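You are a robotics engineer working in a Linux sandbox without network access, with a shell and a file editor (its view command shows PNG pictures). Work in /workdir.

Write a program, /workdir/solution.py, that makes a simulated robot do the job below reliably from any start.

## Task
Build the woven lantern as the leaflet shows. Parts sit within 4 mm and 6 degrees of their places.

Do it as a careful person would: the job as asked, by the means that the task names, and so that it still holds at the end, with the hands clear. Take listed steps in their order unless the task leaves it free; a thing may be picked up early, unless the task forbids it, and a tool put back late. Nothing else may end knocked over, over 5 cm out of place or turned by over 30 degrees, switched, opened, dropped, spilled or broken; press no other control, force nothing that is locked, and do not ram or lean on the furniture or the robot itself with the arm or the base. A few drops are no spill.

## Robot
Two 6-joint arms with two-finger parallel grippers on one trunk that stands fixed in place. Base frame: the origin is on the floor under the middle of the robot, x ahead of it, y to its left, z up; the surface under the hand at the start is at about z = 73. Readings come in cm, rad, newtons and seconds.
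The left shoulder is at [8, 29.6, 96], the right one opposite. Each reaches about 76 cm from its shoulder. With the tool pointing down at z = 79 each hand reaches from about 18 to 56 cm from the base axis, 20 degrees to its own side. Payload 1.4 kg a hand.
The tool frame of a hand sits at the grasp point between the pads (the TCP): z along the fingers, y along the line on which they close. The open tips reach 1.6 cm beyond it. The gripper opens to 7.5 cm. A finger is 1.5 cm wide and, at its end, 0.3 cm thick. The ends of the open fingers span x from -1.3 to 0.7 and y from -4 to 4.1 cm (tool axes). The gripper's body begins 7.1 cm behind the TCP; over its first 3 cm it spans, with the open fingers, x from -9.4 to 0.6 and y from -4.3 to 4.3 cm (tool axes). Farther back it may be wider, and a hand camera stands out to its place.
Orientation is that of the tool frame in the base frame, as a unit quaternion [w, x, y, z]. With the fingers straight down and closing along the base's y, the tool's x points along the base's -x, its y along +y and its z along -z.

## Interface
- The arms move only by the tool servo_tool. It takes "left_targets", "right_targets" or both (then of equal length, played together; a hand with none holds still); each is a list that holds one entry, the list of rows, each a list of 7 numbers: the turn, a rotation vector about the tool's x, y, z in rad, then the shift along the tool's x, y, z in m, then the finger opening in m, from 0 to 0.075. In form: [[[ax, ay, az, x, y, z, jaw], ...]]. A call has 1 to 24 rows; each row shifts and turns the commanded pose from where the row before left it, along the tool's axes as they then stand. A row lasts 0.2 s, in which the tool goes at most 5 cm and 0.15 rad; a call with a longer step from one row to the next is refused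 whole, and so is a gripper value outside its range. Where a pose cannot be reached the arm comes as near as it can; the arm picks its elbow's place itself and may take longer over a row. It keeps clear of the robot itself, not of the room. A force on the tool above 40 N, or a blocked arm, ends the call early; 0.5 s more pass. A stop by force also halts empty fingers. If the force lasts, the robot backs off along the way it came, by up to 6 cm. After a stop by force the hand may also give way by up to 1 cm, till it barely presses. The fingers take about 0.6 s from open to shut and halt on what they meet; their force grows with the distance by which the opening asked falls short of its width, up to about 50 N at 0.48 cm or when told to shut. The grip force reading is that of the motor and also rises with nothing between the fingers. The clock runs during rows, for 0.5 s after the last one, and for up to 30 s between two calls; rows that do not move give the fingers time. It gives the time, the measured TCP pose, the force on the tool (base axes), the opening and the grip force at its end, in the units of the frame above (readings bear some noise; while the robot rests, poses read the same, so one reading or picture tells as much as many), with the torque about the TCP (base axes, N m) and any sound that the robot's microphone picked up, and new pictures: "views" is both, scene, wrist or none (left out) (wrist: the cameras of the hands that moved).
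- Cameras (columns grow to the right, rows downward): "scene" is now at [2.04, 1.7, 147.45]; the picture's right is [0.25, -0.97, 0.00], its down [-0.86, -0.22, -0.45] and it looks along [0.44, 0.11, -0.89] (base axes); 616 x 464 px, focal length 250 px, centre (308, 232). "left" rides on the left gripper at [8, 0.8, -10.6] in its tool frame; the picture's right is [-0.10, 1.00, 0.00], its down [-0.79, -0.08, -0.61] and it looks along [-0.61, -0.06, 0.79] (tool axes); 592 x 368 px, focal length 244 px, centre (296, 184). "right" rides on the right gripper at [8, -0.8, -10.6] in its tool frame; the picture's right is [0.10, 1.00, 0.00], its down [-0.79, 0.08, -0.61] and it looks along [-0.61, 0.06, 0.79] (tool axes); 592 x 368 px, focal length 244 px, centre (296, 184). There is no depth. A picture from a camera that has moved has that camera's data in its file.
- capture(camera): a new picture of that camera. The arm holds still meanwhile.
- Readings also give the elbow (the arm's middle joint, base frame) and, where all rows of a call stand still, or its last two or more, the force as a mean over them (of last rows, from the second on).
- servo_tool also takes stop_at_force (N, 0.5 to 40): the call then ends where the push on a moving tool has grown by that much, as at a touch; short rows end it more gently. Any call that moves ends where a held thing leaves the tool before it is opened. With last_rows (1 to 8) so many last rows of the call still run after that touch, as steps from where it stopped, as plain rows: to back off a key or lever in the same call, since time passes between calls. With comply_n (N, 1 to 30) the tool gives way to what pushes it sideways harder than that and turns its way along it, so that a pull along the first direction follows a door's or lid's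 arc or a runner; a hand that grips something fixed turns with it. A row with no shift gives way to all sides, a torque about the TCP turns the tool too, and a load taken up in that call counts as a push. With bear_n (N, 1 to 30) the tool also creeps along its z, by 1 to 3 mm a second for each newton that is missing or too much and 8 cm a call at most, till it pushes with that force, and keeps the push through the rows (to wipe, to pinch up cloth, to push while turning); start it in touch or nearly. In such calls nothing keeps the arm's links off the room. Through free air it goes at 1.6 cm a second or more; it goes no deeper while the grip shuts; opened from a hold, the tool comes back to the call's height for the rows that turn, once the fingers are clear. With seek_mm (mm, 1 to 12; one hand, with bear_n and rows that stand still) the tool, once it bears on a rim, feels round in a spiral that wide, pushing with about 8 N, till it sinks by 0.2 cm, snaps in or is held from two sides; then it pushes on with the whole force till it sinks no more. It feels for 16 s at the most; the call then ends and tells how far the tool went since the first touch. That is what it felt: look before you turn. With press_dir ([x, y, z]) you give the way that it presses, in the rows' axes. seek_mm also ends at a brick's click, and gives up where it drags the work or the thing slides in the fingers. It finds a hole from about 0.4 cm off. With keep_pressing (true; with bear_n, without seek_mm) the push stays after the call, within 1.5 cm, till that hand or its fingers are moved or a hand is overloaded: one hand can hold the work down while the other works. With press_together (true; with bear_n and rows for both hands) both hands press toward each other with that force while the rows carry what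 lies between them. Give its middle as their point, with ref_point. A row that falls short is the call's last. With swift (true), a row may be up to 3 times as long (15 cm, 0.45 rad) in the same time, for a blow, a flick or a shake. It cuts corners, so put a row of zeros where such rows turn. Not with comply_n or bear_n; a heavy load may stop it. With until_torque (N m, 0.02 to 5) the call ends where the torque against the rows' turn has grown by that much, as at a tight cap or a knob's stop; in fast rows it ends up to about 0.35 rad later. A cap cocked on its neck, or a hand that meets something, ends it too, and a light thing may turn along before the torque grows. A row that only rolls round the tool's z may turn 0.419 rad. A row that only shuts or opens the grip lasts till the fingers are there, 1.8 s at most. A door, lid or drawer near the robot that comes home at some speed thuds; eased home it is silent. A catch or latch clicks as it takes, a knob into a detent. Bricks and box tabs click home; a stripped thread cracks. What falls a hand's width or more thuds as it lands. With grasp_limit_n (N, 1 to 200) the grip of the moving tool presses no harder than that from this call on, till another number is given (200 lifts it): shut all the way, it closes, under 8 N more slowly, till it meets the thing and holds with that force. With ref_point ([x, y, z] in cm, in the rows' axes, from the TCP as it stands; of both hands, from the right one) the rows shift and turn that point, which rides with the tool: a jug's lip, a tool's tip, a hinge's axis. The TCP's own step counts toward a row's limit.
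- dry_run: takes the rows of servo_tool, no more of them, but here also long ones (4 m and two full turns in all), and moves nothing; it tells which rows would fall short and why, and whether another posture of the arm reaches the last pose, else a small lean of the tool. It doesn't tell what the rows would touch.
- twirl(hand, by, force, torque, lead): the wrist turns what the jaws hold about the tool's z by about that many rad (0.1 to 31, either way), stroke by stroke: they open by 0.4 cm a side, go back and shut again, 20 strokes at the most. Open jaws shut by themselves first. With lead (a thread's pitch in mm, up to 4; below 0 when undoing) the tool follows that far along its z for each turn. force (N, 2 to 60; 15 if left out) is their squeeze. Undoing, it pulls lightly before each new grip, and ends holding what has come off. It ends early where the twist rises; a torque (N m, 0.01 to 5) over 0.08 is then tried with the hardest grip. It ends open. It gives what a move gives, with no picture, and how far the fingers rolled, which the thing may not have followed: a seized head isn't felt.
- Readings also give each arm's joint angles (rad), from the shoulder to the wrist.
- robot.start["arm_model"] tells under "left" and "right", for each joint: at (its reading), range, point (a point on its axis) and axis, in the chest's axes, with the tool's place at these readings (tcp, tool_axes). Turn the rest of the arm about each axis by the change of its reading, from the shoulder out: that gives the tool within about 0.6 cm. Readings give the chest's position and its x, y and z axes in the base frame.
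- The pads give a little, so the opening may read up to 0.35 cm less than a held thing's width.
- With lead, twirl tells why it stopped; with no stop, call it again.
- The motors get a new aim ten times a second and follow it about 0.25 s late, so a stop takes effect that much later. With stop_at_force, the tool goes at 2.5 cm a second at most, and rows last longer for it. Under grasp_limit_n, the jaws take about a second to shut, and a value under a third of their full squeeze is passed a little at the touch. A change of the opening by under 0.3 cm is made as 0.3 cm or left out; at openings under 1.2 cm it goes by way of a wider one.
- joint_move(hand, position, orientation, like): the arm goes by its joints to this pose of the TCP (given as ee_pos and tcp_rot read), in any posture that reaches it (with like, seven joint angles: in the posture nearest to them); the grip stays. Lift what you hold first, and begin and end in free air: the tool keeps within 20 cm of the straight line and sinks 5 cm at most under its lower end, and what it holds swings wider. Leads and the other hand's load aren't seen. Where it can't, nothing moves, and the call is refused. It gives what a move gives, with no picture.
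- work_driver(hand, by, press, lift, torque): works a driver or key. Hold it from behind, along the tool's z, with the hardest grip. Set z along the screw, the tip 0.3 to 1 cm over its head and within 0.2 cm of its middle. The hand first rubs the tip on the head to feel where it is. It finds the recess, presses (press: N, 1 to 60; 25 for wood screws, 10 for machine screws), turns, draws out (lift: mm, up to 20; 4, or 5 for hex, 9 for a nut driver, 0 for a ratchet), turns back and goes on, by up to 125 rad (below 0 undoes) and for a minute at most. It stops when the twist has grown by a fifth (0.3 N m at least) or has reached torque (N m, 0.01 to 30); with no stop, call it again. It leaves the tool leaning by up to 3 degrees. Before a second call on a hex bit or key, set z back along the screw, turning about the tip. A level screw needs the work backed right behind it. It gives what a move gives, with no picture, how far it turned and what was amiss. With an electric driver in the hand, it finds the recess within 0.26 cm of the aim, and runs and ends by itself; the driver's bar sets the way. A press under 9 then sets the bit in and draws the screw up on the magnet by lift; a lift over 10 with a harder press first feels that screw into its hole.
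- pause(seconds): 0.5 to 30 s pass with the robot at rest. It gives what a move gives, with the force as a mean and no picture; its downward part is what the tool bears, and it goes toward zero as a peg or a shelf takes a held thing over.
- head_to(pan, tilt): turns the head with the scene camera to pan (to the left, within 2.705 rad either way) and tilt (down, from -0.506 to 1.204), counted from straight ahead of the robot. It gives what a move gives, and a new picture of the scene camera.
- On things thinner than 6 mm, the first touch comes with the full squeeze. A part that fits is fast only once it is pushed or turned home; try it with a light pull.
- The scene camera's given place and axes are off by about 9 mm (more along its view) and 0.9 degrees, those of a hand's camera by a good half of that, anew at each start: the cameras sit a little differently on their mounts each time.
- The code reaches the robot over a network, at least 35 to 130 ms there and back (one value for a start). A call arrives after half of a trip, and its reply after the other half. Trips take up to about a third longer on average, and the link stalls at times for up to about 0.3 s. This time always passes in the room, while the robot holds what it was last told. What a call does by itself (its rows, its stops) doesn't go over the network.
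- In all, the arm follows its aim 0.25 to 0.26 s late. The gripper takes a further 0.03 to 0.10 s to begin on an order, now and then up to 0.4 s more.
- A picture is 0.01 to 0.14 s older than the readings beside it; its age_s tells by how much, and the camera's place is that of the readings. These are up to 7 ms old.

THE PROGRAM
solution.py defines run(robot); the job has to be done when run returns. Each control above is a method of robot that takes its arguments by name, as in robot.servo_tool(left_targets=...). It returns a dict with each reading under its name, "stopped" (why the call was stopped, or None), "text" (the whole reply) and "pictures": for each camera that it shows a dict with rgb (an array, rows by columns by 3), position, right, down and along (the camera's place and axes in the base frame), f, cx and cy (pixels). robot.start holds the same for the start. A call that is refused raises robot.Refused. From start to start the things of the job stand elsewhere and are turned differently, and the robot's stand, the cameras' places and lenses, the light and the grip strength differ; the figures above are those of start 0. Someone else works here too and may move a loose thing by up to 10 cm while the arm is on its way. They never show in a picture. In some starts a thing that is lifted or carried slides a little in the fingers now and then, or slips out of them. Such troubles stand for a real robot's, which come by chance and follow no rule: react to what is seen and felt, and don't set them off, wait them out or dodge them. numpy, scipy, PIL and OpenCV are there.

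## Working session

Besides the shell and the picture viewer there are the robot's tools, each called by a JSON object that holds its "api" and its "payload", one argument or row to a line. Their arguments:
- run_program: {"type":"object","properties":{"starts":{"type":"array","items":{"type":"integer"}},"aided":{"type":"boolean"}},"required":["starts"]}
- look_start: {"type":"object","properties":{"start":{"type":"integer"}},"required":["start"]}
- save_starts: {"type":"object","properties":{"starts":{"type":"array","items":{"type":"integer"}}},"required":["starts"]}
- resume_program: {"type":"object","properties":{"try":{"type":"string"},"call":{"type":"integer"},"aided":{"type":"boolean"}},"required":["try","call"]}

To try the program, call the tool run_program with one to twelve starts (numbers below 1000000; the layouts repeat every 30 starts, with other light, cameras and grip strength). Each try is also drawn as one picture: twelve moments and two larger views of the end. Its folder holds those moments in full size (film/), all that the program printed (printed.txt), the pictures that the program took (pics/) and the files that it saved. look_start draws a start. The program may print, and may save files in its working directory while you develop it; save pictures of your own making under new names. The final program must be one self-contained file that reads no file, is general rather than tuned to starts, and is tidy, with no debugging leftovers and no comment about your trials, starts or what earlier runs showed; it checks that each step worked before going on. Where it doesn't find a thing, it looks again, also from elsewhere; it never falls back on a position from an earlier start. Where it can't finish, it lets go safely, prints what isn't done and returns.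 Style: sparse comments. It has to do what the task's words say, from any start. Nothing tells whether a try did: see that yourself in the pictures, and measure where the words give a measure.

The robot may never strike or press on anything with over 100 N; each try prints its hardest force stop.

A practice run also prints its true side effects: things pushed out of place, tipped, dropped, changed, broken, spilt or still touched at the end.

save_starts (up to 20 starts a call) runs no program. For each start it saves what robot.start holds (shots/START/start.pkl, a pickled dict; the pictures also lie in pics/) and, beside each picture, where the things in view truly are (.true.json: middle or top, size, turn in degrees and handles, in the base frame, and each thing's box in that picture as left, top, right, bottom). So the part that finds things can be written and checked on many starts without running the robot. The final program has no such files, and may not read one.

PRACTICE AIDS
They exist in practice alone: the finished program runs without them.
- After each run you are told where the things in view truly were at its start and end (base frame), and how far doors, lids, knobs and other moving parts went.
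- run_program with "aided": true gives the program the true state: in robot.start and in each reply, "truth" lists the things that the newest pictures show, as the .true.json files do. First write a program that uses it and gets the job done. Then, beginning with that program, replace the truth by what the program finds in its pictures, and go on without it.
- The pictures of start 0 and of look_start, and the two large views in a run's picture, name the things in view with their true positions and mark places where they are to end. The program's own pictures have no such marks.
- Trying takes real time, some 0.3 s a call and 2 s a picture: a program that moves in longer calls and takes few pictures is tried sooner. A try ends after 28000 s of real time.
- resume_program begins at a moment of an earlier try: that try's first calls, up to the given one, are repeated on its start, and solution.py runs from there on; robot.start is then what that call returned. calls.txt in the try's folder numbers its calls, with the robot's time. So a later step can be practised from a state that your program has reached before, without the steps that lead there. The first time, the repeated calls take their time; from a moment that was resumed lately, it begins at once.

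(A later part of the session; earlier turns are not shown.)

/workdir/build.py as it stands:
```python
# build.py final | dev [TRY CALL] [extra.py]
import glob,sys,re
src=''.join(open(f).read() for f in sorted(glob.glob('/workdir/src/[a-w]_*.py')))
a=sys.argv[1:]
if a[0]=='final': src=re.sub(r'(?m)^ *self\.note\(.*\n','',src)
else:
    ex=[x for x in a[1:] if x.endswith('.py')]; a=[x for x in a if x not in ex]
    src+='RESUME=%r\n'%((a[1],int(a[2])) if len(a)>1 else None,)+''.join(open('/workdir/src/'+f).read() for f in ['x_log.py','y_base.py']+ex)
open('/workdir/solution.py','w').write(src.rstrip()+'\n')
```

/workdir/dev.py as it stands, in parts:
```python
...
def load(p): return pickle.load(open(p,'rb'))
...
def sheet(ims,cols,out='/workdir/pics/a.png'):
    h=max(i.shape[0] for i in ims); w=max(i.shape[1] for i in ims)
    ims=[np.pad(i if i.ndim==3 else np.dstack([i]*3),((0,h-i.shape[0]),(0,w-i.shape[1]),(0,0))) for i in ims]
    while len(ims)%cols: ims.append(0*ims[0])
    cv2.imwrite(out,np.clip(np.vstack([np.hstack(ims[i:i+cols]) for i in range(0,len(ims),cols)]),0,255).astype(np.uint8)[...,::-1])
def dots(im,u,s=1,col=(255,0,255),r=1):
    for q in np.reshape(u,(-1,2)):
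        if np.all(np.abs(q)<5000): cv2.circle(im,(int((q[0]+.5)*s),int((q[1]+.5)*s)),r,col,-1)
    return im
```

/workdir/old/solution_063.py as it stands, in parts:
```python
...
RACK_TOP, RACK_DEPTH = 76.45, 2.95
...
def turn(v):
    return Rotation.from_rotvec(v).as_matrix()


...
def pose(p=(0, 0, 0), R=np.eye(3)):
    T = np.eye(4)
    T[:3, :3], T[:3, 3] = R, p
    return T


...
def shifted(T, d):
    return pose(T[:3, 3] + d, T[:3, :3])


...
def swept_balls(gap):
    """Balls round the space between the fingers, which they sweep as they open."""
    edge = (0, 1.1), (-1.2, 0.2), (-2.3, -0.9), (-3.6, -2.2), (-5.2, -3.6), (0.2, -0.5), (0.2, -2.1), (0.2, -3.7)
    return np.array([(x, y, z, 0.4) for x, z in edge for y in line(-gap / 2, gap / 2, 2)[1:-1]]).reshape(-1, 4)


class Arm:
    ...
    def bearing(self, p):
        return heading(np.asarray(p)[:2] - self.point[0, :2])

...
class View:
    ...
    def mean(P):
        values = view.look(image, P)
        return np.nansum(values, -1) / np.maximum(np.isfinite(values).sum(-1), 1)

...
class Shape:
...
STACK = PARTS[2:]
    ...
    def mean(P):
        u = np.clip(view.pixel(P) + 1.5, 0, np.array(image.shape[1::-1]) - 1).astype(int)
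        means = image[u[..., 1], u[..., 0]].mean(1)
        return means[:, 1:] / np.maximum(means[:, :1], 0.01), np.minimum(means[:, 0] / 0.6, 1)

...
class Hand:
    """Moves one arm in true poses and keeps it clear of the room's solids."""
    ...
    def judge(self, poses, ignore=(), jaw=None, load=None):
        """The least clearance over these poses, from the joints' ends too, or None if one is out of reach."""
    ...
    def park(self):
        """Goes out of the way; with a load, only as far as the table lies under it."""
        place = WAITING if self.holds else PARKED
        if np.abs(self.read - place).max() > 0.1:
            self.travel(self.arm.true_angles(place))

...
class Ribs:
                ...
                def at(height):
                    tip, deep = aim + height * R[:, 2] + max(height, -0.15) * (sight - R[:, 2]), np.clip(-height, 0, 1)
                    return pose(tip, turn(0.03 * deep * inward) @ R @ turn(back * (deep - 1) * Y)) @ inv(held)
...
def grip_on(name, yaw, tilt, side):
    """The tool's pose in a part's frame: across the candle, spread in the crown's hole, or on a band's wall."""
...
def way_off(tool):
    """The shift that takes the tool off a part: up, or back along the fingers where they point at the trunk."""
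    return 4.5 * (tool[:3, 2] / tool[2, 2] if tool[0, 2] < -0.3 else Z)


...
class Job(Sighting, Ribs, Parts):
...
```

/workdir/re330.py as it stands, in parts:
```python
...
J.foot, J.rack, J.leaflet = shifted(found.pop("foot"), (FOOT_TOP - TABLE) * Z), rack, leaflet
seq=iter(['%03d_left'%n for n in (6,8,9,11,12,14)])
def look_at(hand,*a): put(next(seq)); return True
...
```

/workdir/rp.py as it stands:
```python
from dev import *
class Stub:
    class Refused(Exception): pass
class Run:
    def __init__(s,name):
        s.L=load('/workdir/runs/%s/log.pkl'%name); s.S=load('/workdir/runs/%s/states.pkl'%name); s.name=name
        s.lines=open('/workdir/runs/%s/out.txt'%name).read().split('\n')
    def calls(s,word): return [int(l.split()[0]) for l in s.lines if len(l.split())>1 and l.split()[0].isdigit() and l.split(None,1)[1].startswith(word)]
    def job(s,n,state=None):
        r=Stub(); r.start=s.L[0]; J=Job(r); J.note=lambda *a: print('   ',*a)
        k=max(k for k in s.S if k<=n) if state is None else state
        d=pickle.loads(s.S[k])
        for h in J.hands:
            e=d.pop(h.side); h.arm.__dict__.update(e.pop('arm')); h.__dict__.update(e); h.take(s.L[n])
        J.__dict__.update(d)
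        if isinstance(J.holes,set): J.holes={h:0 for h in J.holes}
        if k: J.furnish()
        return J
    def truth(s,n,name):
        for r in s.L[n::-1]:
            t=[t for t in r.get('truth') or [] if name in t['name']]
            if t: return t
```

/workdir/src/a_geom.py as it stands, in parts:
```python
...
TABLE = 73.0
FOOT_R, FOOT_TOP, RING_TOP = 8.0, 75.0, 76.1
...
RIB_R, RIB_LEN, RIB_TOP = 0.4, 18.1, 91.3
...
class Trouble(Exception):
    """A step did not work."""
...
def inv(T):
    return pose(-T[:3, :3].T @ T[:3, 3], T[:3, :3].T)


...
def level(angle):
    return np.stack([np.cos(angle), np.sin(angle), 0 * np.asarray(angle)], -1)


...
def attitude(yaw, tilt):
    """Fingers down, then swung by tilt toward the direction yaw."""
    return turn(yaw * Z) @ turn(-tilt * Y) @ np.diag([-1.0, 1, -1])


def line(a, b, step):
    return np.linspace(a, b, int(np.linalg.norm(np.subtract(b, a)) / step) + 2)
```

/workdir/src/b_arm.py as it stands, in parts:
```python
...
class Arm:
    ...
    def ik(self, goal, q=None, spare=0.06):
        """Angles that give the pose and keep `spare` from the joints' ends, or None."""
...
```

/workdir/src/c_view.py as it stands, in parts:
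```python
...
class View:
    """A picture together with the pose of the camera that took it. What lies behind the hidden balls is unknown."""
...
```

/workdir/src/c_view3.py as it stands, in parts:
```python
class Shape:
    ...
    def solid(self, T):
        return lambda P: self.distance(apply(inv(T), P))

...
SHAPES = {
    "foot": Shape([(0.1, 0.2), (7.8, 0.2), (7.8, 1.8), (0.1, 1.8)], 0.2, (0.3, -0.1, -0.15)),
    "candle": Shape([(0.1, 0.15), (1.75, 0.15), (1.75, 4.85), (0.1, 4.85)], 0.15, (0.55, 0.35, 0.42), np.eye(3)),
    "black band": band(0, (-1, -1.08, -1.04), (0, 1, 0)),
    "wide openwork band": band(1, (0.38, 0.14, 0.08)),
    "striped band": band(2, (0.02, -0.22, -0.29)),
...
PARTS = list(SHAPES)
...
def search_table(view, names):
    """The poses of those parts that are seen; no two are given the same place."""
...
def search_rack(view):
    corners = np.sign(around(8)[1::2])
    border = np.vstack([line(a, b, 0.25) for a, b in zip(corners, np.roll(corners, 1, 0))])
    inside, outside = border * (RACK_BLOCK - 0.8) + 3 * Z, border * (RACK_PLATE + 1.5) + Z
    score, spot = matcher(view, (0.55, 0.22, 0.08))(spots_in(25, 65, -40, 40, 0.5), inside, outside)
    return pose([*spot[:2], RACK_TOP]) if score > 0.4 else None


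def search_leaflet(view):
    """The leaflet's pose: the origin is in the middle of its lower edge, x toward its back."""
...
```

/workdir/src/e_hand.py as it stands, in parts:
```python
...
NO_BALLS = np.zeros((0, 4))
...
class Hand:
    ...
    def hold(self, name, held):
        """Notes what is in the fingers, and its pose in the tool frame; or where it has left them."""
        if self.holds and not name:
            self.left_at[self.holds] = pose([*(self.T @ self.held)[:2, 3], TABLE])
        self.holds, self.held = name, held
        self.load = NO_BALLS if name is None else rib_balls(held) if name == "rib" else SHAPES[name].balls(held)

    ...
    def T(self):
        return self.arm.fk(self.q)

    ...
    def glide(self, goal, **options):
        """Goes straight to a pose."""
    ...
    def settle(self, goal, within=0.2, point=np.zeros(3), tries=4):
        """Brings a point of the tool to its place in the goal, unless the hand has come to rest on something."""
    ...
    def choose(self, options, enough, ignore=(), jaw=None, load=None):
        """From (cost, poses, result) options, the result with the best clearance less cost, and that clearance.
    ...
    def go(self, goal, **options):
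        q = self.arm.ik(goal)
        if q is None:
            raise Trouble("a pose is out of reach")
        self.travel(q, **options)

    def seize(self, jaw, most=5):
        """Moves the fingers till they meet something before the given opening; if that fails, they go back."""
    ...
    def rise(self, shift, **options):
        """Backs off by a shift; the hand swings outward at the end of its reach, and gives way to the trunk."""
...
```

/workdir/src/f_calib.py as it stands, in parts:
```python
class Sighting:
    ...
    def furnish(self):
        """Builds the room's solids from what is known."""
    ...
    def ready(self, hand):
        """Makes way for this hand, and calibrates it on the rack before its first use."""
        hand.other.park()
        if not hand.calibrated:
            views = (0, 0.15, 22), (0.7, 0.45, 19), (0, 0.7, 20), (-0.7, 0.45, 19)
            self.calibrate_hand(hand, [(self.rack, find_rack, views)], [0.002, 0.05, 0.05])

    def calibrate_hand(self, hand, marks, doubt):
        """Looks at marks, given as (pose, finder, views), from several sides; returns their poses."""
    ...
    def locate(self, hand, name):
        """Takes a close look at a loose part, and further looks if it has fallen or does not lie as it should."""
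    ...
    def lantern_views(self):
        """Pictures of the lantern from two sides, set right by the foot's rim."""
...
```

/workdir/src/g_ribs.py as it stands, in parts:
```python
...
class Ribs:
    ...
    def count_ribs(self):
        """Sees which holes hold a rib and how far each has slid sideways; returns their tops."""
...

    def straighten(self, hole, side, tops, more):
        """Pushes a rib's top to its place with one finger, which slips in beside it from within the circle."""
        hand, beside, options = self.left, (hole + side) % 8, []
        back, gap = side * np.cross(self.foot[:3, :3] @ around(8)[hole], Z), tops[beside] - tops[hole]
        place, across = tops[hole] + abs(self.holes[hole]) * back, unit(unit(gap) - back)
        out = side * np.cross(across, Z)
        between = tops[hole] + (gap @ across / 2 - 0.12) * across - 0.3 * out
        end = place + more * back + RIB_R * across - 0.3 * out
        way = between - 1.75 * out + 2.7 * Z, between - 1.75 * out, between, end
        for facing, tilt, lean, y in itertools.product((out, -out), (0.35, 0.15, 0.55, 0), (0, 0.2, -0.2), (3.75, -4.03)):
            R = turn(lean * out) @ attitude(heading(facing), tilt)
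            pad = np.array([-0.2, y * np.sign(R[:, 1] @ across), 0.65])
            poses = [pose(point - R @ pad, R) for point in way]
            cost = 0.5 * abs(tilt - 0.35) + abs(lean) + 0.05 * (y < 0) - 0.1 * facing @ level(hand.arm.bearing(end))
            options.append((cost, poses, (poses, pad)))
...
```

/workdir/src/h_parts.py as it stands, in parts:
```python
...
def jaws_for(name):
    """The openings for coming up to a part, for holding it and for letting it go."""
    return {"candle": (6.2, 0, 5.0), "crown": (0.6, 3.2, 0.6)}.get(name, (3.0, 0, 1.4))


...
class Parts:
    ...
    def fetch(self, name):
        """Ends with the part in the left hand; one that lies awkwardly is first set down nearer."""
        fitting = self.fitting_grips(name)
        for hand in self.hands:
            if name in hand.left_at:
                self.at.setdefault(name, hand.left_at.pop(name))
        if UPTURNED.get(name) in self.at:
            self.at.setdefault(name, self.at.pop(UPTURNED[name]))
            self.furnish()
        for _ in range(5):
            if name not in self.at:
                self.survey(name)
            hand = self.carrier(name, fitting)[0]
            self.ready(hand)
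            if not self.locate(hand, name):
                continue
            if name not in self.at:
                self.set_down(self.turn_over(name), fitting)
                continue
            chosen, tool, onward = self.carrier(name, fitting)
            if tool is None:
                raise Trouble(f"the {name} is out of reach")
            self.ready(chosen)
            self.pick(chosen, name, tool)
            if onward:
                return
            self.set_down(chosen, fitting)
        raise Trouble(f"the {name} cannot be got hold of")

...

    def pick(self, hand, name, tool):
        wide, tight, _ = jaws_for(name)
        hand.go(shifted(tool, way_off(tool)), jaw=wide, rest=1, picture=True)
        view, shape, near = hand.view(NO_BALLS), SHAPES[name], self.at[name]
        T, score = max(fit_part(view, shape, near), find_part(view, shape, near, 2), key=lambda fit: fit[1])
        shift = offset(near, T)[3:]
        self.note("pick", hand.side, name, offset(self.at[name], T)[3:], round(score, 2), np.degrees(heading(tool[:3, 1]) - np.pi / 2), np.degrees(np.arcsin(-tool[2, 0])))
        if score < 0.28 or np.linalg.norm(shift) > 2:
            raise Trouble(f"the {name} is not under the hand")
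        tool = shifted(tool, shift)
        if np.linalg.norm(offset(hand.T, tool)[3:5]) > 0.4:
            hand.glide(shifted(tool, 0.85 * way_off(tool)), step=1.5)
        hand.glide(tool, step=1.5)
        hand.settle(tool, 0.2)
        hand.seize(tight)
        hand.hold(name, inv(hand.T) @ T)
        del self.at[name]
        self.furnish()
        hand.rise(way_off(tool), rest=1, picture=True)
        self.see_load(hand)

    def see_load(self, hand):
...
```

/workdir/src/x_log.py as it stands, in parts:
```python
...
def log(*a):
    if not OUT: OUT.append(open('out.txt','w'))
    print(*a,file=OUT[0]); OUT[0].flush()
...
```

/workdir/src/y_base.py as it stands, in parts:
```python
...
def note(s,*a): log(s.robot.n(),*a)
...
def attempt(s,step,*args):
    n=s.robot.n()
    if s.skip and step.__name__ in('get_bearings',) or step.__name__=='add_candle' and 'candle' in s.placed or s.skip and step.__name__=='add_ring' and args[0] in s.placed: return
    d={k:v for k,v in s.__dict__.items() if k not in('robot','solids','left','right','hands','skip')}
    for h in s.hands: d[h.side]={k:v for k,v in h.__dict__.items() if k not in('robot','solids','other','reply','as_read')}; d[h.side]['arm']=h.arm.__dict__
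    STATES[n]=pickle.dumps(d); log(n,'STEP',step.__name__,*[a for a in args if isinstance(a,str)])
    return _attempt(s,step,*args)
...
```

```bash
cd /workdir; grep -n "def count_ribs" -A26 src/*.py | cut -d- -f3-; grep -n "def judge" -B22 -A22 src/e_hand.py | cut -d- -f2-; grep -n "def shove" -A22 src/e_hand.py | cut -d- -f2-; python3 - <<'EOF'
import cv2,numpy as np
D='runs/063_start377/pics/'
ims=[]
for n in (580,608,622,637,650,666,682,698):
    im=cv2.imread(D+'%d_left.png'%n); h,w=im.shape[:2]
    im=cv2.resize(im[h//2-130:h//2+130, w//2-130:w//2+130],(468,468),interpolation=cv2.INTER_CUBIC); cv2.putText(im,str(n),(5,20),0,0.7,(0,0,255),2); ims.append(im)
cv2.imwrite('s1.png',np.vstack([np.hstack(ims[:4]),np.hstack(ims[4:])]))
EOF
```

```text
src/g_ribs.py:275:    def count_ribs(self):
        """Sees which holes hold a rib and how far each has slid sideways; returns their tops."""
        view = self.apex_view()
        holes = np.arange(8) if STACK[0] in self.placed else covered_holes(view, self.foot)
        tops = find_rib_tops(view, self.foot, holes, self.holes)
        P = np.reshape(list(tops.values()), (-1, 3)) - self.foot[:3, 3]
        outs = around(8)[list(tops)] @ self.foot[:3, :3].T
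        misfit = lambda c: np.r_[np.sum((P - c) * outs, 1) - c[2], 0.3 * (c - 2.7 * Z)]
        middle = least_squares(misfit, 2.7 * Z, loss="soft_l1", f_scale=0.05).x
        self.holes = dict(zip(tops, np.sum((P - middle) * np.cross(Z, outs), 1)))
        self.note("count", list(self.holes), np.array(list(self.holes.values())))
        self.furnish()
        return tops

    def true_ribs(self):
        """Sets those ribs right that have slid sideways in their holes."""
        more, pushed = np.full((8, 3), 0.1), {}
        for allowed in (0.25, 0.3, 0.35, 0.4, 0.42, 0.45, 0.5, 0.5, np.inf):
            tops = self.count_ribs()
            if len(tops) < 8:
                raise Trouble("not all ribs stand in the foot")
            for hole, side in pushed.items():
                more[hole, side] = min(more[hole, side] + np.clip(0.7 * side * self.holes[hole], -0.3, 0.3), 0.6)
            sides = {hole: int(np.sign(slid)) for hole, slid in self.holes.items() if abs(slid) > allowed}
            pushed = {hole: side for hole, side in sides.items() if self.straighten(hole, side, tops, more[hole, side])}
            if not pushed:
                return

    def settle(self, goal, within=0.2, point=np.zeros(3), tries=4):
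        """Brings a point of the tool to its place in the goal, unless the hand has come to rest on something."""
        for _ in range(tries):
            if np.linalg.norm(apply(goal, point) - apply(self.T, point)) < within:
                break
            if self.arm.fk(self.read)[2, 3] - self.arm.fk(self.aim)[2, 3] > (0.55 if self.force[2] > 2.5 else 1.1):
                self.note("rests", apply(goal, point) - apply(self.T, point), self.force)
                return self.ease()
            self.nudge(0.8 * self.correction(goal, point))

    def ease(self):
        self.play([(self.aim + self.read) / 2])

    def shove(self, goal, point, way):
        """Brings a point of the tool up to its place in the goal, in ever shorter steps along this way."""
        for _ in range(7):
            left = (apply(goal, point) - apply(self.T, point)) @ way
            if left < 0.07:
                break
            self.nudge(0.6 * (self.correction(shifted(goal, -left * way), point) + np.r_[0, 0, 0, left * way]))

152:    def judge(self, poses, ignore=(), jaw=None, load=None):
        """The least clearance over these poses, from the joints' ends too, or None if one is out of reach."""
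        qs = [None]
        for T in poses:
            qs.append(self.arm.ik(T, qs[-1]))
            if qs[-1] is None:
                return None
        qs = np.array(qs[1:])
        from_ends = np.abs((qs - self.arm.zero)[..., None] - self.arm.range)
        return min(self.clearance(qs, ignore, jaw, load).min(), 12 * from_ends.min())

    def choose(self, options, enough, ignore=(), jaw=None, load=None):
        """From (cost, poses, result) options, the result with the best clearance less cost, and that clearance.

        The costs are shaken up for each retry, so that what has failed is tried in another way.
        """
        best, random = (-np.inf, None, -np.inf), np.random.default_rng(self.retries)
        options = [(cost + 0.25 * random.random() * (self.retries > 1), *rest) for cost, *rest in options]
        for cost, poses, result in sorted(options, key=lambda option: option[0]):
            if enough - cost <= best[0]:
                break
            room = self.judge(poses, ignore, jaw, load)
            if room is not None and min(room, enough) - cost > best[0]:
144:    def shove(self, goal, point, way):
        """Brings a point of the tool up to its place in the goal, in ever shorter steps along this way."""
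        for _ in range(7):
            left = (apply(goal, point) - apply(self.T, point)) @ way
            if left < 0.07:
                break
            self.nudge(0.6 * (self.correction(shifted(goal, -left * way), point) + np.r_[0, 0, 0, left * way]))

    def judge(self, poses, ignore=(), jaw=None, load=None):
        """The least clearance over these poses, from the joints' ends too, or None if one is out of reach."""
        qs = [None]
        for T in poses:
            qs.append(self.arm.ik(T, qs[-1]))
            if qs[-1] is None:
                return None
        qs = np.array(qs[1:])
        from_ends = np.abs((qs - self.arm.zero)[..., None] - self.arm.range)
        return min(self.clearance(qs, ignore, jaw, load).min(), 12 * from_ends.min())

    def choose(self, options, enough, ignore=(), jaw=None, load=None):
        """From (cost, poses, result) options, the result with the best clearance less cost, and that clearance.

        The costs are shaken up for each retry, so that what has failed is tried in another way.
```

View /workdir/s1.png

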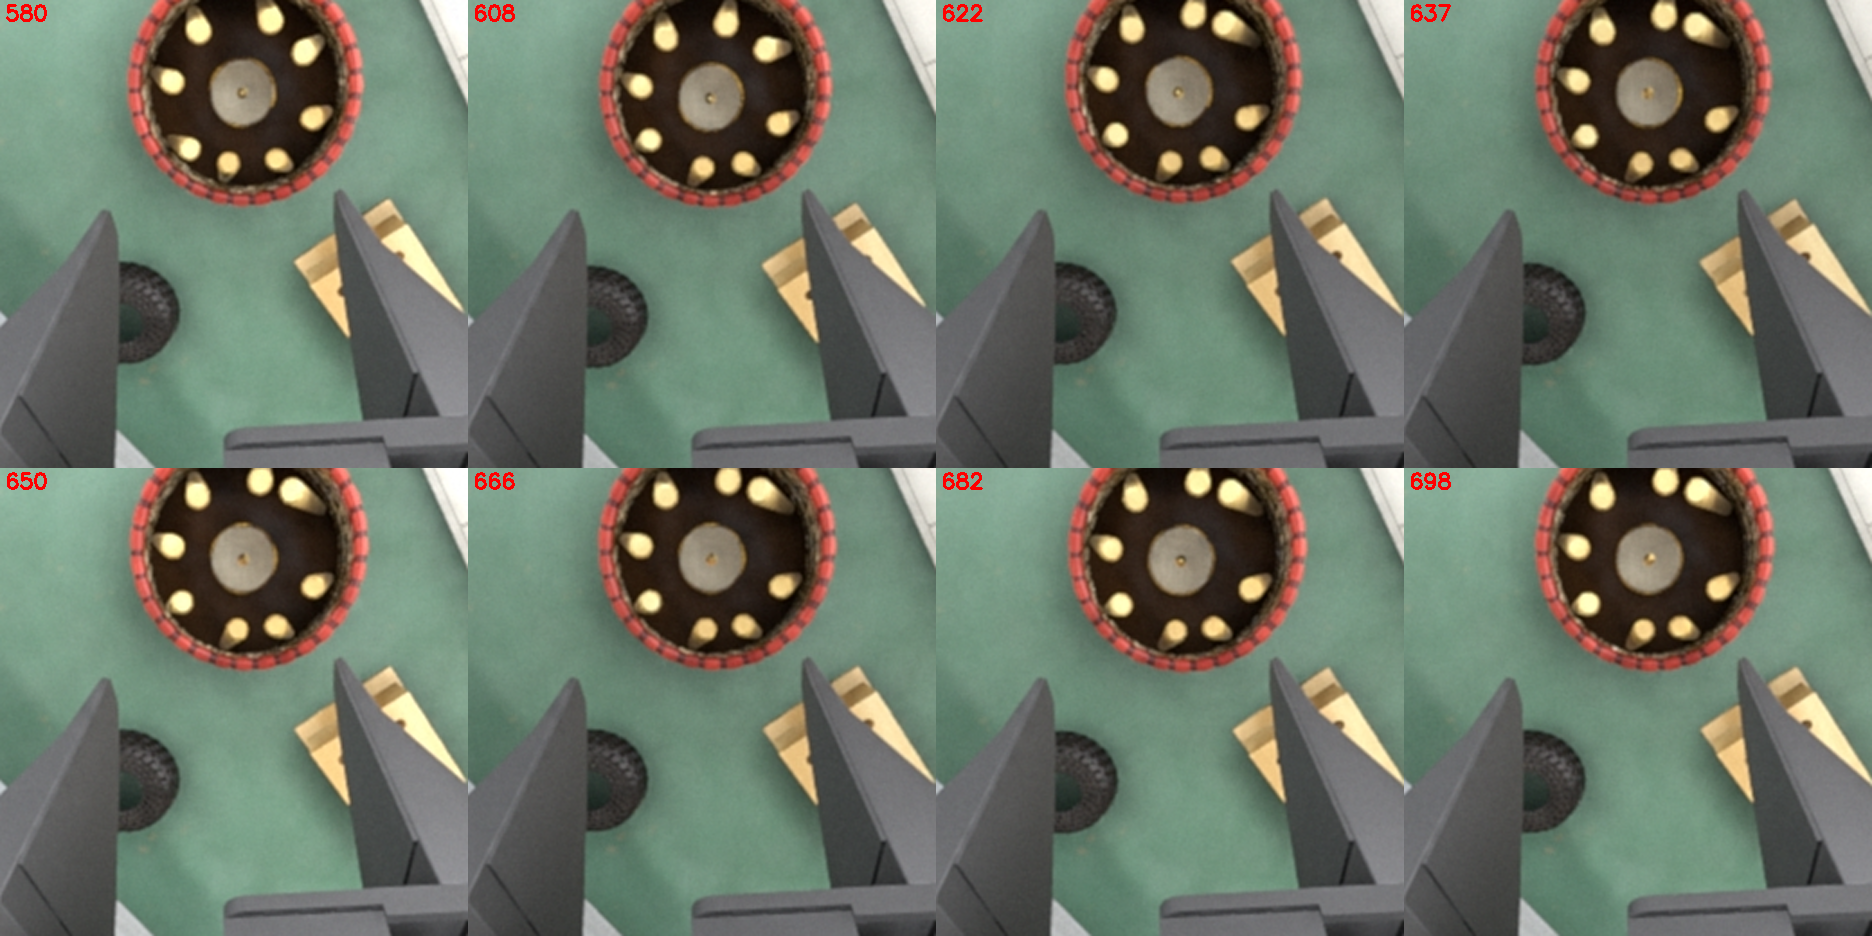

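```bash
cd /workdir; cat > t96.py <<'EOF'
from dev import *
import dev
A=load('lays.pkl'); LEAF=load('leaf.pkl'); s=16
class Rb: Refused=KeyError
rb=Rb(); rb.start=load(f'shots/{s}/start.pkl'); a=A[s]
Job.note=Hand.note=lambda *x:None
def play(self,aims,jaw=None,**k):
    if jaw is not None: self.jaw=self.gap=jaw
    if len(aims): self.read=self.aim=np.array(aims[-1])
Hand.play=play
J=Job(rb)
for h in J.hands: h.park()
J.foot=pose([*a['foot']['centre'][:2],75],turn(np.radians(a['foot']['yaw'])*Z)); J.rack=pose([*a['ribs'].mean(0),RACK_TOP]); J.leaflet=LEAF[s]
print(J.foot[:3,3]); J.slots=set(); J.holes={i:0 for i in range(8)}; J.placed=['candle']+STACK[:-1]
for p in ([19.4,1.5],[18,-3],[16,0],[17,5]):
  J.at={'crown':pose([*p,73])}; J.furnish(); print(p)
  for h in J.hands:
    out=[]
    for tilt in (40,20,10,0,-12,-25):
        best=(-9,None)
        for yaw in np.arange(-180,180,12.5):
            tool=J.at['crown']@grip_on('crown',h.arm.bearing(J.at['crown'][:3,3])+np.radians(yaw),np.radians(tilt),1)
            r=h.judge([tool,shifted(tool,way_off(tool))],['crown','arm','table'],0.6,swept_balls(0.6))
            if r is not None and r>best[0]: best=(round(r,2),yaw)
        out.append((tilt,)+best)
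    print('  ',h.side,out)
EOF
python3 build.py dev >/dev/null; cp old/solution_063.py /tmp/s63.py; head -20 dev.py; time python3 t96.py; grep -n "def furnish" -A22 src/f_calib.py
```

```text
import pickle,time,glob,sys,os
for _f in sorted(glob.glob('/workdir/src/[a-w]_*.py')): exec(compile(open(_f).read(),_f,'exec'))
np.set_printoptions(suppress=True,precision=2,linewidth=170)
def load(p): return pickle.load(open(p,'rb'))
def q2R(q): return Rotation.from_quat([q[1],q[2],q[3],q[0]]).as_matrix()
def sheet(ims,cols,out='/workdir/pics/a.png'):
    h=max(i.shape[0] for i in ims); w=max(i.shape[1] for i in ims)
    ims=[np.pad(i if i.ndim==3 else np.dstack([i]*3),((0,h-i.shape[0]),(0,w-i.shape[1]),(0,0))) for i in ims]
    while len(ims)%cols: ims.append(0*ims[0])
    cv2.imwrite(out,np.clip(np.vstack([np.hstack(ims[i:i+cols]) for i in range(0,len(ims),cols)]),0,255).astype(np.uint8)[...,::-1])
def dots(im,u,s=1,col=(255,0,255),r=1):
    for q in np.reshape(u,(-1,2)):
        if np.all(np.abs(q)<5000): cv2.circle(im,(int((q[0]+.5)*s),int((q[1]+.5)*s)),r,col,-1)
    return im
[27.3 14.3 75. ]
[19.4, 1.5]
   left [(40, np.float64(-1.51), np.float64(-42.5)), (20, np.float64(-2.19), np.float64(-17.5)), (10, np.float64(-1.95), np.float64(-17.5)), (0, np.float64(-0.6), np.float64(82.5)), (-12, np.float64(0.74), np.float64(32.5)), (-25, np.float64(2.19), np.float64(57.5))]
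   right [(40, np.float64(-0.82), np.float64(82.5)), (20, np.float64(-1.96), np.float64(20.0)), (10, np.float64(-1.87), np.float64(20.0)), (0, np.float64(-0.6), np.float64(-80.0)), (-12, np.float64(0.74), np.float64(-105.0)), (-25, np.float64(2.18), np.float64(-67.5))]
[18, -3]
   left [(40, np.float64(-1.73), np.float64(-80.0)), (20, np.float64(-3.33), np.float64(-17.5)), (10, np.float64(-2.18), np.float64(57.5)), (0, np.float64(-0.6), np.float64(82.5)), (-12, np.float64(0.67), np.float64(70.0)), (-25, np.float64(1.66), np.float64(70.0))]
   right [(40, np.float64(-1.75), np.float64(82.5)), (20, np.float64(-3.41), np.float64(20.0)), (10, np.float64(-2.18), np.float64(-80.0)), (0, np.float64(-0.6), np.float64(-80.0)), (-12, np.float64(0.66), np.float64(-67.5)), (-25, np.float64(1.65), np.float64(-67.5))]
[16, 0]
   left [(40, np.float64(-3.62), np.float64(-80.0)), (20, np.float64(-4.49), np.float64(70.0)), (10, np.float64(-3.37), np.float64(70.0)), (0, np.float64(-1.6), np.float64(70.0)), (-12, np.float64(-1.27), np.float64(70.0)), (-25, np.float64(0.84), np.float64(70.0))]
   right [(40, np.float64(-3.59), np.float64(82.5)), (20, np.float64(-4.62), np.float64(-67.5)), (10, np.float64(-3.48), np.float64(-80.0)), (0, np.float64(-1.73), np.float64(-67.5)), (-12, np.float64(-1.29), np.float64(-67.5)), (-25, np.float64(0.72), np.float64(-80.0))]
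[17, 5]
   left [(40, np.float64(-2.67), np.float64(-80.0)), (20, np.float64(-4.14), np.float64(57.5)), (10, np.float64(-2.49), np.float64(70.0)), (0, np.float64(-1.0), np.float64(70.0)), (-12, np.float64(-0.36), np.float64(57.5)), (-25, np.float64(1.3), np.float64(45.0))]
   right [(40, np.float64(-2.57), np.float64(82.5)), (20, np.float64(-4.14), np.float64(-67.5)), (10, np.float64(-2.56), np.float64(-67.5)), (0, np.float64(-1.29), np.float64(-80.0)), (-12, np.float64(-0.87), np.float64(-105.0)), (-25, np.float64(0.63), np.float64(-105.0))]
4:    def furnish(self):
5-        """Builds the room's solids from what is known."""
6-        self.solids.clear()
7-        self.solids["table"] = lambda P: P[..., 2] - TABLE
8-        self.solids["sill"] = lambda P: 82 - P[..., 0]
9-        self.solids["leaflet"] = leaflet_solid(self.leaflet)
10-        self.solids["foot"] = drum(self.foot[:3, 3], FOOT_R, FOOT_TOP + 0.2)
11-        self.solids["ring"] = drum(self.foot[:3, 3], 2.4, RING_TOP + 5.7 * ("candle" in self.placed))
12-        self.solids["block"] = box(self.rack @ pose(-2.5 * Z), RACK_PLATE + 2.5 * Z)
13-        self.solids.update({("rack", slot): rib_solid(self.racked(slot)) for slot in self.slots})
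14-        self.solids.update({("rib", hole): rib_solid(self.planted(hole)) for hole in self.holes})
15-        self.solids.update({name: SHAPES[name].solid(self.seat(name)) for name in self.placed})
16-        self.solids.update({name: SHAPES[name].solid(T) for name, T in self.at.items()})
17-
18-    def scene_views(self):
19-        for hand in self.hands:
20-            hand.park()
21-        for pan, tilt in ((0.25, 1.0), (0, 1.1), (0.5, 0.9)):
22-            picture = self.robot.head_to(pan=pan, tilt=tilt)["pictures"]["scene"]
23-            yield View(picture, shifted(View(picture).T, self.scene_error))
24-
25-    def table_views(self, hidden=NO_BALLS):
26-        """The hands' pictures from all over the table, each with the spot that it is aimed at; the likeliest first."""
real	0m4.116s
user	0m4.137s
sys	0m0.115s
```

{"api": "save_starts", "payload": {
  "starts": [377]
}}

```text
shots/377: start.pkl, pics/000_scene.true.json, pics/000_right.true.json, pics/000_left.true.json
```

```bash
cd /workdir; ls runs/063_start377/pics | grep png | head -14 | tr '\n' ' '; cat > re377.py <<'EOF'
from rp import *
import json,glob
D='/workdir/runs/063_start377/pics/'
def pic(n):
    j=json.load(open(D+n+'.json')); j['rgb']=cv2.imread(D+n+'.png')[...,::-1].copy(); return j
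start=load('shots/377/start.pkl')
for c in ('left','right','scene'): start['pictures'][c]['rgb']=pic('000_'+c)['rgb']
r=Stub(); r.start=start; J=Job(r); J.note=lambda *a: print('   ',*a)
h=J.left
def put(n):
    p=pic(n); q=h.as_read.ik(View(p).T@inv(h.nominal_mount),spare=-0.05)
    h.read=h.aim=q; h.reply={'pictures':{'left':p}}; h.gap=7.5
names=sorted(os.path.basename(f)[:-4] for f in glob.glob(D+'*.png'))
sc=[n for n in names if 'scene' in n and n[:3]!='000'][0]
view=View(pic(sc))
found, rack, leaflet = search_table(view, PARTS), search_rack(view), search_leaflet(view)
J.foot, J.rack, J.leaflet = shifted(found.pop("foot"), (FOOT_TOP - TABLE) * Z), rack, leaflet
seq=iter([n for n in names if 'left' in n and n>sc][:6])
def look_at(hand,*a): put(next(seq)); return True
J.look_at=look_at
J.foot,J.rack=J.calibrate_hand(h,[(J.foot, find_foot, ((0, 0, 17), (0.7, 0.35, 14), (0, 0.6, 16), (-0.7, 0.35, 14))),(J.rack, find_rack, ((0, 0.3, 20), (0.5, 0.6, 19)))], [0.02, 1, 1])
J.at={}; J.slots=set(); J.holes={i:0 for i in range(8)}; J.ready=lambda h:None
J.placed=['candle']+STACK[:5]; J.furnish(); print(J.foot[:3,3], RIB_R, SHAPES['crown'].profile, SHAPES['crown'].skin)
seq=iter(['483_left','484_left'])
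try: J.lantern_views()
except Exception as e: print(repr(e))
ims=[]
h.go=lambda T,**k: print('      go',T[:3,3],'x',T[:3,0],'y',T[:3,1],'q',h.arm.ik(T)); h.glide=h.settle=h.shove=h.rise=lambda *a,**k:None
for n in (580,608,622,637):
    seq=iter(['%03d_left'%n]*3); V=[]
    av=Job.apex_view
    def apex(): V.append(av(J)); return V[-1]
    J.apex_view=apex
    h.travel=lambda *a,**k: put('%03d_left'%n); h.play=lambda *a,**k:None
    g=h.go; h.go=lambda *a,**k: put('%03d_left'%n)
    tops=J.count_ribs(); h.go=g
    print(n,{k:np.round(t-J.foot[:3,3],2).tolist() for k,t in tops.items()})
    im=cv2.resize(pic('%03d_left'%n)['rgb'],None,fx=3,fy=3); u=V[-1].project(np.array(list(tops.values())))
    ims.append(dots(im,u,3,r=2)[100:560,640:1140].copy())
    for hole,slid in list(J.holes.items()):
        if abs(slid)>0.25: J.straighten(hole,int(np.sign(slid)),tops,0.1)
sheet(ims,4)
EOF
python3 re377.py; grep -n "def apex_view" -A24 src/*.py | cut -d- -f3-
```

```text
000_left.png 000_right.png 000_scene.png 006_scene.png 007_left.png 009_left.png 010_left.png 012_left.png 013_left.png 015_left.png 016_left.png 018_left.png 022_left.png 023_left.png     sight left 0 [ 0.04 -0.    0.76  0.42  1.15  0.11] 1.0
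    sight left 0 [-0.03 -0.01 -0.    0.38 -0.22  0.16] 0.9330357142857143
    sight left 0 [ 0.    0.01  0.79  0.02  0.05 -0.35] 0.9508928571428571
    sight left 0 [ 0.   -0.    0.79 -0.08  0.03 -0.1 ] 0.9821428571428571
    sight left 1 [-0.01  0.   -0.01  0.51  0.45  0.55] 0.8057553956834532
    sight left 1 [-0.01 -0.01  0.   -0.35  0.01  0.62] 0.6666666666666666
    zero [-0.26 -0.43 -0.08 -1.59 -1.93 -3.71] [0.02 0.1  0.18] 1.2431222655576777
[43.1  14.74 75.  ] 0.4 [[4.38 0.27]
 [4.1  1.8 ]
 [3.4  2.35]
 [0.1  2.43]] 0.27
    anchor [0.01 0.01] 0.0
Trouble('the foot is not in its place')
    count [0, 1, 2, 3, 4, 5, 6, 7] [ 0.04 -0.45  0.12  0.06  0.54 -0.05 -0.23 -0.27]
580 {0: [2.48, -0.28, 16.3], 1: [2.2, 1.2, 16.3], 2: [0.04, 2.48, 16.3], 3: [-1.72, 1.76, 16.3], 4: [-2.76, -0.44, 16.3], 5: [-1.96, -1.68, 16.3], 6: [-0.48, -2.68, 16.3], 7: [1.44, -2.28, 16.3]}
src/f_calib.py:155:    def apex_view(self):
        """A picture from the point that the ribs lean toward."""
        hand, options = self.left, []
        self.ready(hand)
        for z, yaw, tilt in itertools.product((106.5, 108, 109.5), np.arange(-2.25, 2.3, 0.25), (-0.28, -0.35, -0.5)):
            R = attitude(hand.arm.bearing(self.foot[:3, 3]) + yaw, tilt)
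            T = pose([*self.foot[:2, 3], z] - R @ hand.mount[:3, 3], R)
            options.append((0.1 * abs(yaw) + 0.02 * abs(z - 108) + 0.2 * abs(tilt + 0.35), [T], T))
        T, room = hand.choose(options, 2.2, jaw=7.5)
        if room < 1.2:
            raise Trouble("the lantern cannot be seen from above")
        hand.go(T, jaw=7.5, rest=1, picture=True)
        return hand.view()

    def refind_foot(self):
        """Looks for the foot round its last place. Once a band hides its holes, only its rim is to be trusted."""
        self.ready(self.left)
        bare = len(self.placed) < 2
        for yaw in (0, 0.7, -0.7):
            if self.look_at(self.left, self.foot[:3, 3], yaw, 0.3, 20, self.lantern()):
                T, _, quality = find_foot(self.left.view(), self.foot, 11)
                self.note("foot", offset(self.foot, turned_like(T, self.foot)), quality)
                if quality > (0.4 if bare else 0.2):
                    facing = turned_like(T, self.foot) if bare else self.foot
                    self.foot = pose([*T[:2, 3], FOOT_TOP], turn(heading(facing[:3, 0]) * Z))
Traceback (most recent call last):
  File "/workdir/re377.py", line 38, in <module>
    im=cv2.resize(pic('%03d_left'%n)['rgb'],None,fx=3,fy=3); u=V[-1].project(np.array(list(tops.values())))
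                                                               ^^^^^^^^^^^^^
AttributeError: 'View' object has no attribute 'project'
```

```bash
cd /workdir; grep -n "^class View" -A40 src/c_view.py | grep "def "; sed -i 's/V\[-1\].project(/V[-1].pixels(/' re377.py; grep -q "def pixels" src/c_view.py || sed -i 's/V\[-1\].pixels(/V[-1].pixel(/' re377.py; python3 re377.py 2>&1 | tail -32; grep -n "def find_rib_tops" -A36 src/c_view*.py | cut -d- -f3-
```

```text
10-    def __init__(self, picture, T=None, table=None, hidden=()):
31-    def eye(self):
34-    def pixel(self, P):
38-    def look(self, image, P):
42-def sample(image, u):
    count [0, 1, 2, 3, 4, 5, 6, 7] [ 0.04 -0.45  0.12  0.06  0.54 -0.05 -0.23 -0.27]
580 {0: [2.48, -0.28, 16.3], 1: [2.2, 1.2, 16.3], 2: [0.04, 2.48, 16.3], 3: [-1.72, 1.76, 16.3], 4: [-2.76, -0.44, 16.3], 5: [-1.96, -1.68, 16.3], 6: [-0.48, -2.68, 16.3], 7: [1.44, -2.28, 16.3]}
    straighten 1 -1 0.1 1.62
      go [41.73 17.71 94.54] x [-0.85 -0.41 -0.34] y [-0.43  0.9   0.  ] q [0.36 0.3  1.61 0.98 1.82 0.78]
    straighten 4 1 0.1 1.39
      go [41.16 17.77 94.54] x [-0.91 -0.23 -0.34] y [-0.24  0.97  0.  ] q [0.36 0.26 1.67 0.92 1.77 0.58]
    straighten 7 -1 0.1 1.48
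      go [46.08 15.95 94.54] x [-0.41  0.84 -0.34] y [0.9  0.44 0.  ] q [ 0.31  0.49  1.35  1.06  1.32 -0.77]
    count [0, 1, 2, 3, 4, 5, 6, 7] [ 0.4   0.01  0.17  0.04 -0.02  0.28 -0.2  -0.34]
608 {0: [2.48, 0.04, 16.3], 1: [1.88, 1.52, 16.3], 2: [-0.04, 2.44, 16.3], 3: [-1.76, 1.76, 16.3], 4: [-2.72, 0.08, 16.3], 5: [-1.76, -1.96, 16.3], 6: [-0.48, -2.72, 16.3], 7: [1.36, -2.36, 16.3]}
    straighten 0 1 0.1 1.67
      go [43.62 11.35 94.54] x [-0.93 -0.14 -0.34] y [-0.15  0.99  0.  ] q [0.49 0.45 1.41 1.   1.78 0.61]
    straighten 5 1 0.1 1.48
      go [40.   16.05 94.54] x [-0.61 -0.72 -0.34] y [-0.76  0.64  0.  ] q [0.43 0.33 1.57 1.15 1.91 1.29]
    straighten 7 -1 0.1 1.45
      go [46.06 15.88 94.54] x [-0.41  0.85 -0.34] y [0.9  0.43 0.  ] q [ 0.32  0.49  1.35  1.06  1.32 -0.78]
    count [0, 1, 2, 3, 4, 5, 6, 7] [ 1.01  0.03  0.19  0.07 -0.03  0.26 -0.26 -0.37]
622 {0: [2.6, 0.68, 16.3], 1: [1.92, 1.56, 16.3], 2: [0.0, 2.48, 16.3], 3: [-1.72, 1.76, 16.3], 4: [-2.68, 0.12, 16.3], 5: [-1.72, -1.92, 16.3], 6: [-0.48, -2.68, 16.3], 7: [1.4, -2.36, 16.3]}
    straighten 0 1 0.1 1.51
      go [44.3  11.51 94.54] x [-0.9  -0.27 -0.34] y [-0.28  0.96  0.  ] q [0.48 0.49 1.35 1.05 1.81 0.74]
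    straighten 5 1 0.1 1.52
      go [40.05 16.11 94.54] x [-0.61 -0.71 -0.34] y [-0.76  0.65  0.  ] q [0.43 0.33 1.57 1.15 1.91 1.28]
    straighten 6 -1 0.1 1.16
      go [46.31 13.37 94.54] x [ 0.31  0.89 -0.34] y [ 0.94 -0.33  0.  ] q [ 0.36  0.67  1.05  1.41  1.22 -1.55]
    straighten 7 -1 0.1 1.46
      go [46.17 15.94 94.54] x [-0.41  0.84 -0.34] y [0.9  0.44 0.  ] q [ 0.31  0.49  1.35  1.06  1.32 -0.77]
    count [0, 1, 2, 3, 4, 5, 6, 7] [ 1.    0.01  0.18  0.04 -0.06  0.25 -0.24 -0.4 ]
637 {0: [2.6, 0.64, 16.3], 1: [1.92, 1.52, 16.3], 2: [0.0, 2.44, 16.3], 3: [-1.72, 1.76, 16.3], 4: [-2.72, 0.12, 16.3], 5: [-1.72, -1.92, 16.3], 6: [-0.48, -2.72, 16.3], 7: [1.36, -2.4, 16.3]}
    straighten 0 1 0.1 1.52
      go [44.3  11.47 94.54] x [-0.9  -0.27 -0.34] y [-0.28  0.96  0.  ] q [0.48 0.49 1.35 1.05 1.81 0.74]
    straighten 7 -1 0.1 1.43
      go [46.1  15.83 94.54] x [-0.4   0.85 -0.34] y [0.91 0.42 0.  ] q [ 0.32  0.49  1.34  1.06  1.32 -0.78]
src/c_view4.py:53:def find_rib_tops(view, foot, holes, expected):
    """In a picture from right above: the tops of the ribs that stand in these holes of the foot."""
    image = np.log(view.rgb[..., 1] + 30)
    spots = spots_in(-4, 4, -4, 4, 0.04) * [1, 1, 0]
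    spots = spots[np.abs(np.linalg.norm(spots, axis=1) - 2.8) < 1]
    middle, outs = np.r_[foot[:2, 3], RIB_TOP], around(8)[holes] @ foot[:3, :3].T
    image = np.maximum(image, np.nanpercentile(view.look(image, middle + spots), 30)) + 0.3 * cane_on_wood(view)
    inside, outside = (np.sort(view.look(image, middle + spots[:, None] + r * around(24))) for r in (0.3, 0.5))
    score, tops = np.nan_to_num(inside[:, :12].mean(1) - outside[:, :16].mean(1)), np.zeros((0, 3))
    least = max(0.28, 0.3 * score.max())
    while score.max() > least and len(tops) < len(holes):
        top = spots[score.argmax()]
        if np.max(outs @ unit(top)) > np.cos(0.5):
            tops = np.vstack([tops, top])
        score[np.linalg.norm(spots - top, axis=1) < 0.7] = 0
    match = outs @ unit(tops).T + 0.1 * np.isin(holes, list(expected))[:, None]
    pairs = zip(*linear_sum_assignment(match, maximize=True))
    return {int(holes[i]): middle + tops[k] for i, k in pairs if outs[i] @ unit(tops[k]) > np.cos(0.55)}
```

```bash
cd /workdir; python3 - <<'EOF'
def sub(p,old,new):
    s=open(p).read(); assert s.count(old)==1,(p,old); open(p,'w').write(s.replace(old,new))
g='src/g_ribs.py'
sub(g,'''        """Sets those ribs right that have slid sideways in their holes."""
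        more, pushed = np.full((8, 3), 0.1), {}
        for allowed in (0.25, 0.3, 0.35, 0.4, 0.42, 0.45, 0.5, 0.5, np.inf):
''','''        """Sets those ribs right that have slid sideways in their holes.

        A push that falls short is made longer; where the finger has missed a rib, it next slips in at another spot.
        """
        more, aside, pushed = np.full((8, 3), 0.1), np.zeros(8), {}
        spots = [itertools.cycle((0.3, 0.55, 0.15, -0.2)) for _ in range(8)]
        for allowed in (0.25, 0.3, 0.35, 0.4, 0.42, 0.45, 0.5, 0.5, 0.55, 0.55, np.inf):
''')
sub(g,'''                more[hole, side] = min(more[hole, side] + np.clip(0.7 * side * self.holes[hole], -0.3, 0.3), 0.6)
            sides = {hole: int(np.sign(slid)) for hole, slid in self.holes.items() if abs(slid) > allowed}
            pushed = {hole: side for hole, side in sides.items() if self.straighten(hole, side, tops, more[hole, side])}
            if not pushed:
''','''                if side * self.holes[hole] > 0.65:
                    aside[hole] = next(spots[hole])
                else:
                    more[hole, side] = min(more[hole, side] + np.clip(0.7 * side * self.holes[hole], -0.3, 0.3), 0.6)
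            sides = {hole: int(np.sign(slid)) for hole, slid in self.holes.items() if abs(slid) > allowed}
            pushed = {hole: side for hole, side in sides.items()
                      if self.straighten(hole, side, tops, more[hole, side], aside[hole])}
            if not pushed:
''')
sub(g,'def straighten(self, hole, side, tops, more):','def straighten(self, hole, side, tops, more, aside):')
sub(g,'(gap @ across / 2 - 0.12) * across','(gap @ across / 2 - 0.12 + aside) * across')
h='src/h_parts.py'
sub(h,'''            if tool is None:
                raise Trouble(f"the {name} is out of reach")
            self.ready(chosen)
''','''            if tool is None and name == "crown":
                self.draw_out_crown()
                continue
            if tool is None:
                raise Trouble(f"the {name} is out of reach")
            self.ready(chosen)
''')
sub(h,'''    def pick(self, hand, name, tool):
        wide, tight, _ = jaws_for(name)
        hand.go(shifted(tool, way_off(tool)), jaw=wide, rest=1, picture=True)
''','''    def draw_out_crown(self, ways=np.arange(-1.2, 1.3, 0.3)):
        """Hooks the fingertips into the crown's hole and draws it away from the trunk."""
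        T, shape, options = self.at["crown"], SHAPES["crown"], []
        others = [solid for name, solid in self.solids.items() if name not in ("crown", "table")]
        for way, yaw, tilt in itertools.product(ways, np.arange(-1.6, 1.7, 0.2), (-0.2, -0.35)):
            R, shift = attitude(yaw, tilt), 7.5 * level(way)
            tool = pose(T[:3, 3] + (shape.height - 0.8) * Z - R @ [-0.55, 0, 1.6], R)
            if min(solid(T[:3, 3] + Z + line(shift / 2, shift, 1)).min() for solid in others) > shape.radius + 0.4:
                poses = [shifted(tool, way_off(tool)), tool, shifted(tool, shift)]
                options.append((0.5 * abs(way) - 2 * tilt + 0.3 * abs(np.cos(yaw - way)), poses, (tool, shift)))
        plans = [(hand, *hand.choose(options, 1, ["crown", "arm", "table"], 0.6, NO_BALLS)) for hand in self.hands]
        hand, choice, room = max(plans, key=lambda plan: min(plan[2], 1))
        self.note("draw", hand.side, room, choice)
        if room < 0.2:
            raise Trouble("the crown is out of reach")
        self.ready(hand)
        T, shift = self.reach_for(hand, "crown", choice[0]), choice[1]
        hand.glide(shifted(hand.T, shift), step=0.6)
        self.at["crown"] = shifted(T, 0.85 * shift)
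        self.furnish()
        hand.rise(4.5 * Z)

    def reach_for(self, hand, name, tool):
        """Brings the tool to its pose at a part, set right by a last look; returns where the part was seen."""
        hand.go(shifted(tool, way_off(tool)), jaw=jaws_for(name)[0], rest=1, picture=True)
''')
sub(h,'''        hand.settle(tool, 0.2)
        hand.seize(tight)
        hand.hold(name, inv(hand.T) @ T)
''','''        hand.settle(tool, 0.2)
        return T

    def pick(self, hand, name, tool):
        T = self.reach_for(hand, name, tool)
        hand.seize(jaws_for(name)[1])
        hand.hold(name, inv(hand.T) @ T)
''')
EOF
cat > src/z_draw.py <<'EOF'
def build(self):
    self.attempt(self.get_bearings)
    self.locate(self.left,'crown')
    self.draw_out_crown([np.arccos(np.clip((19.2-self.at['crown'][0,3])/6.4,-1,1))*s for s in (1,-1)])
    log('NOW NEAR')
    def step():
        self.fetch('crown')
    self.attempt(step)
Job.build=build
Job.slide=lambda self,tool: 1.0
EOF
sed -n 1,14p t96.py > t97.py; cat >> t97.py <<'EOF'
Job.ready=lambda s,h:None; Job.note=lambda s,*a:print(*a); Job.reach_for=lambda s,h,n,t:s.at[n]; Hand.glide=Hand.rise=lambda *a,**k:None
for p in ([19.4,1.5],[18,-3],[17,5],[19,-10]):
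  J.at={'crown':pose([*p,73])}; J.furnish(); t=time.time()
  try: J.draw_out_crown(); print(p,J.at['crown'][:3,3],time.time()-t)
  except Trouble as e: print(p,e)
EOF
python3 t97.py | grep -v "^ "; grep -n "def glide" -A12 src/e_hand.py; grep -n "def rise" -A14 src/e_hand.py; python3 build.py dev z_draw.py
```

```text
[27.3 14.3 75. ]
draw left 1.1007268626869207 (array([[-0.98,  0.  , -0.2 , 19.18],
[19.4, 1.5] [25.49 -0.38 73.  ] 0.34451818466186523
draw left 1.1946518851984538 (array([[-0.87,  0.39, -0.32, 18.03],
[18, -3] [24.38 -3.   73.  ] 0.7637910842895508
draw left 0.4894375986878161 (array([[-0.92,  0.2 , -0.34, 17.03],
[17, 5] [22.26  1.4  73.  ] 0.7690126895904541
draw left 1.0336417461596652 (array([[ -0.98,   0.  ,  -0.2 ,  18.78],
[19, -10] [ 25.38 -10.    73.  ] 0.39531850814819336
104:    def glide(self, goal, **options):
105-        """Goes straight to a pose."""
106-        start, q, aims = self.T, self.q, []
107-        lead, way = self.aim - self.read, offset(start, goal)
108-        for u in line(0, 1, 1.5 / (np.linalg.norm(way * [20, 20, 20, 1, 1, 1]) + 0.1))[1:]:
109-            reached = self.arm.ik(nudged(start, u * way), q, -0.01)
110-            if reached is not None:
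111-                q = reached
112-                aims.append(self.arm.read_angles(q) + lead * (1 - u))
113-        if reached is None:
114-            raise Trouble("a pose is out of reach")
115-        self.play(aims, **options)
116-
199:    def rise(self, shift, **options):
200-        """Backs off by a shift; the hand swings outward at the end of its reach, and gives way to the trunk."""
201-        axis, own = np.cross(level(self.arm.bearing(self.T[:3, 3])), Z), hand_balls(self.gap)
202-        for ahead, swing in itertools.product((0, 1, 2.5, 5), (0, 0.05, 0.1, 0.2, 0.3)):
203-            goal = nudged(self.T, np.r_[swing * axis, shift + ahead * X])
204-            q = self.arm.ik(goal, self.q, 0.03)
205-            if q is not None and self.from_body(q, own) > 0.1:
206-                return self.glide(goal, step=1.5, **options)
207-
208-    def park(self):
209-        """Goes out of the way; with a load, only as far as the table lies under it."""
210-        place = WAITING if self.holds else PARKED
211-        if np.abs(self.read - place).max() > 0.1:
212-            self.travel(self.arm.true_angles(place))
213-
```

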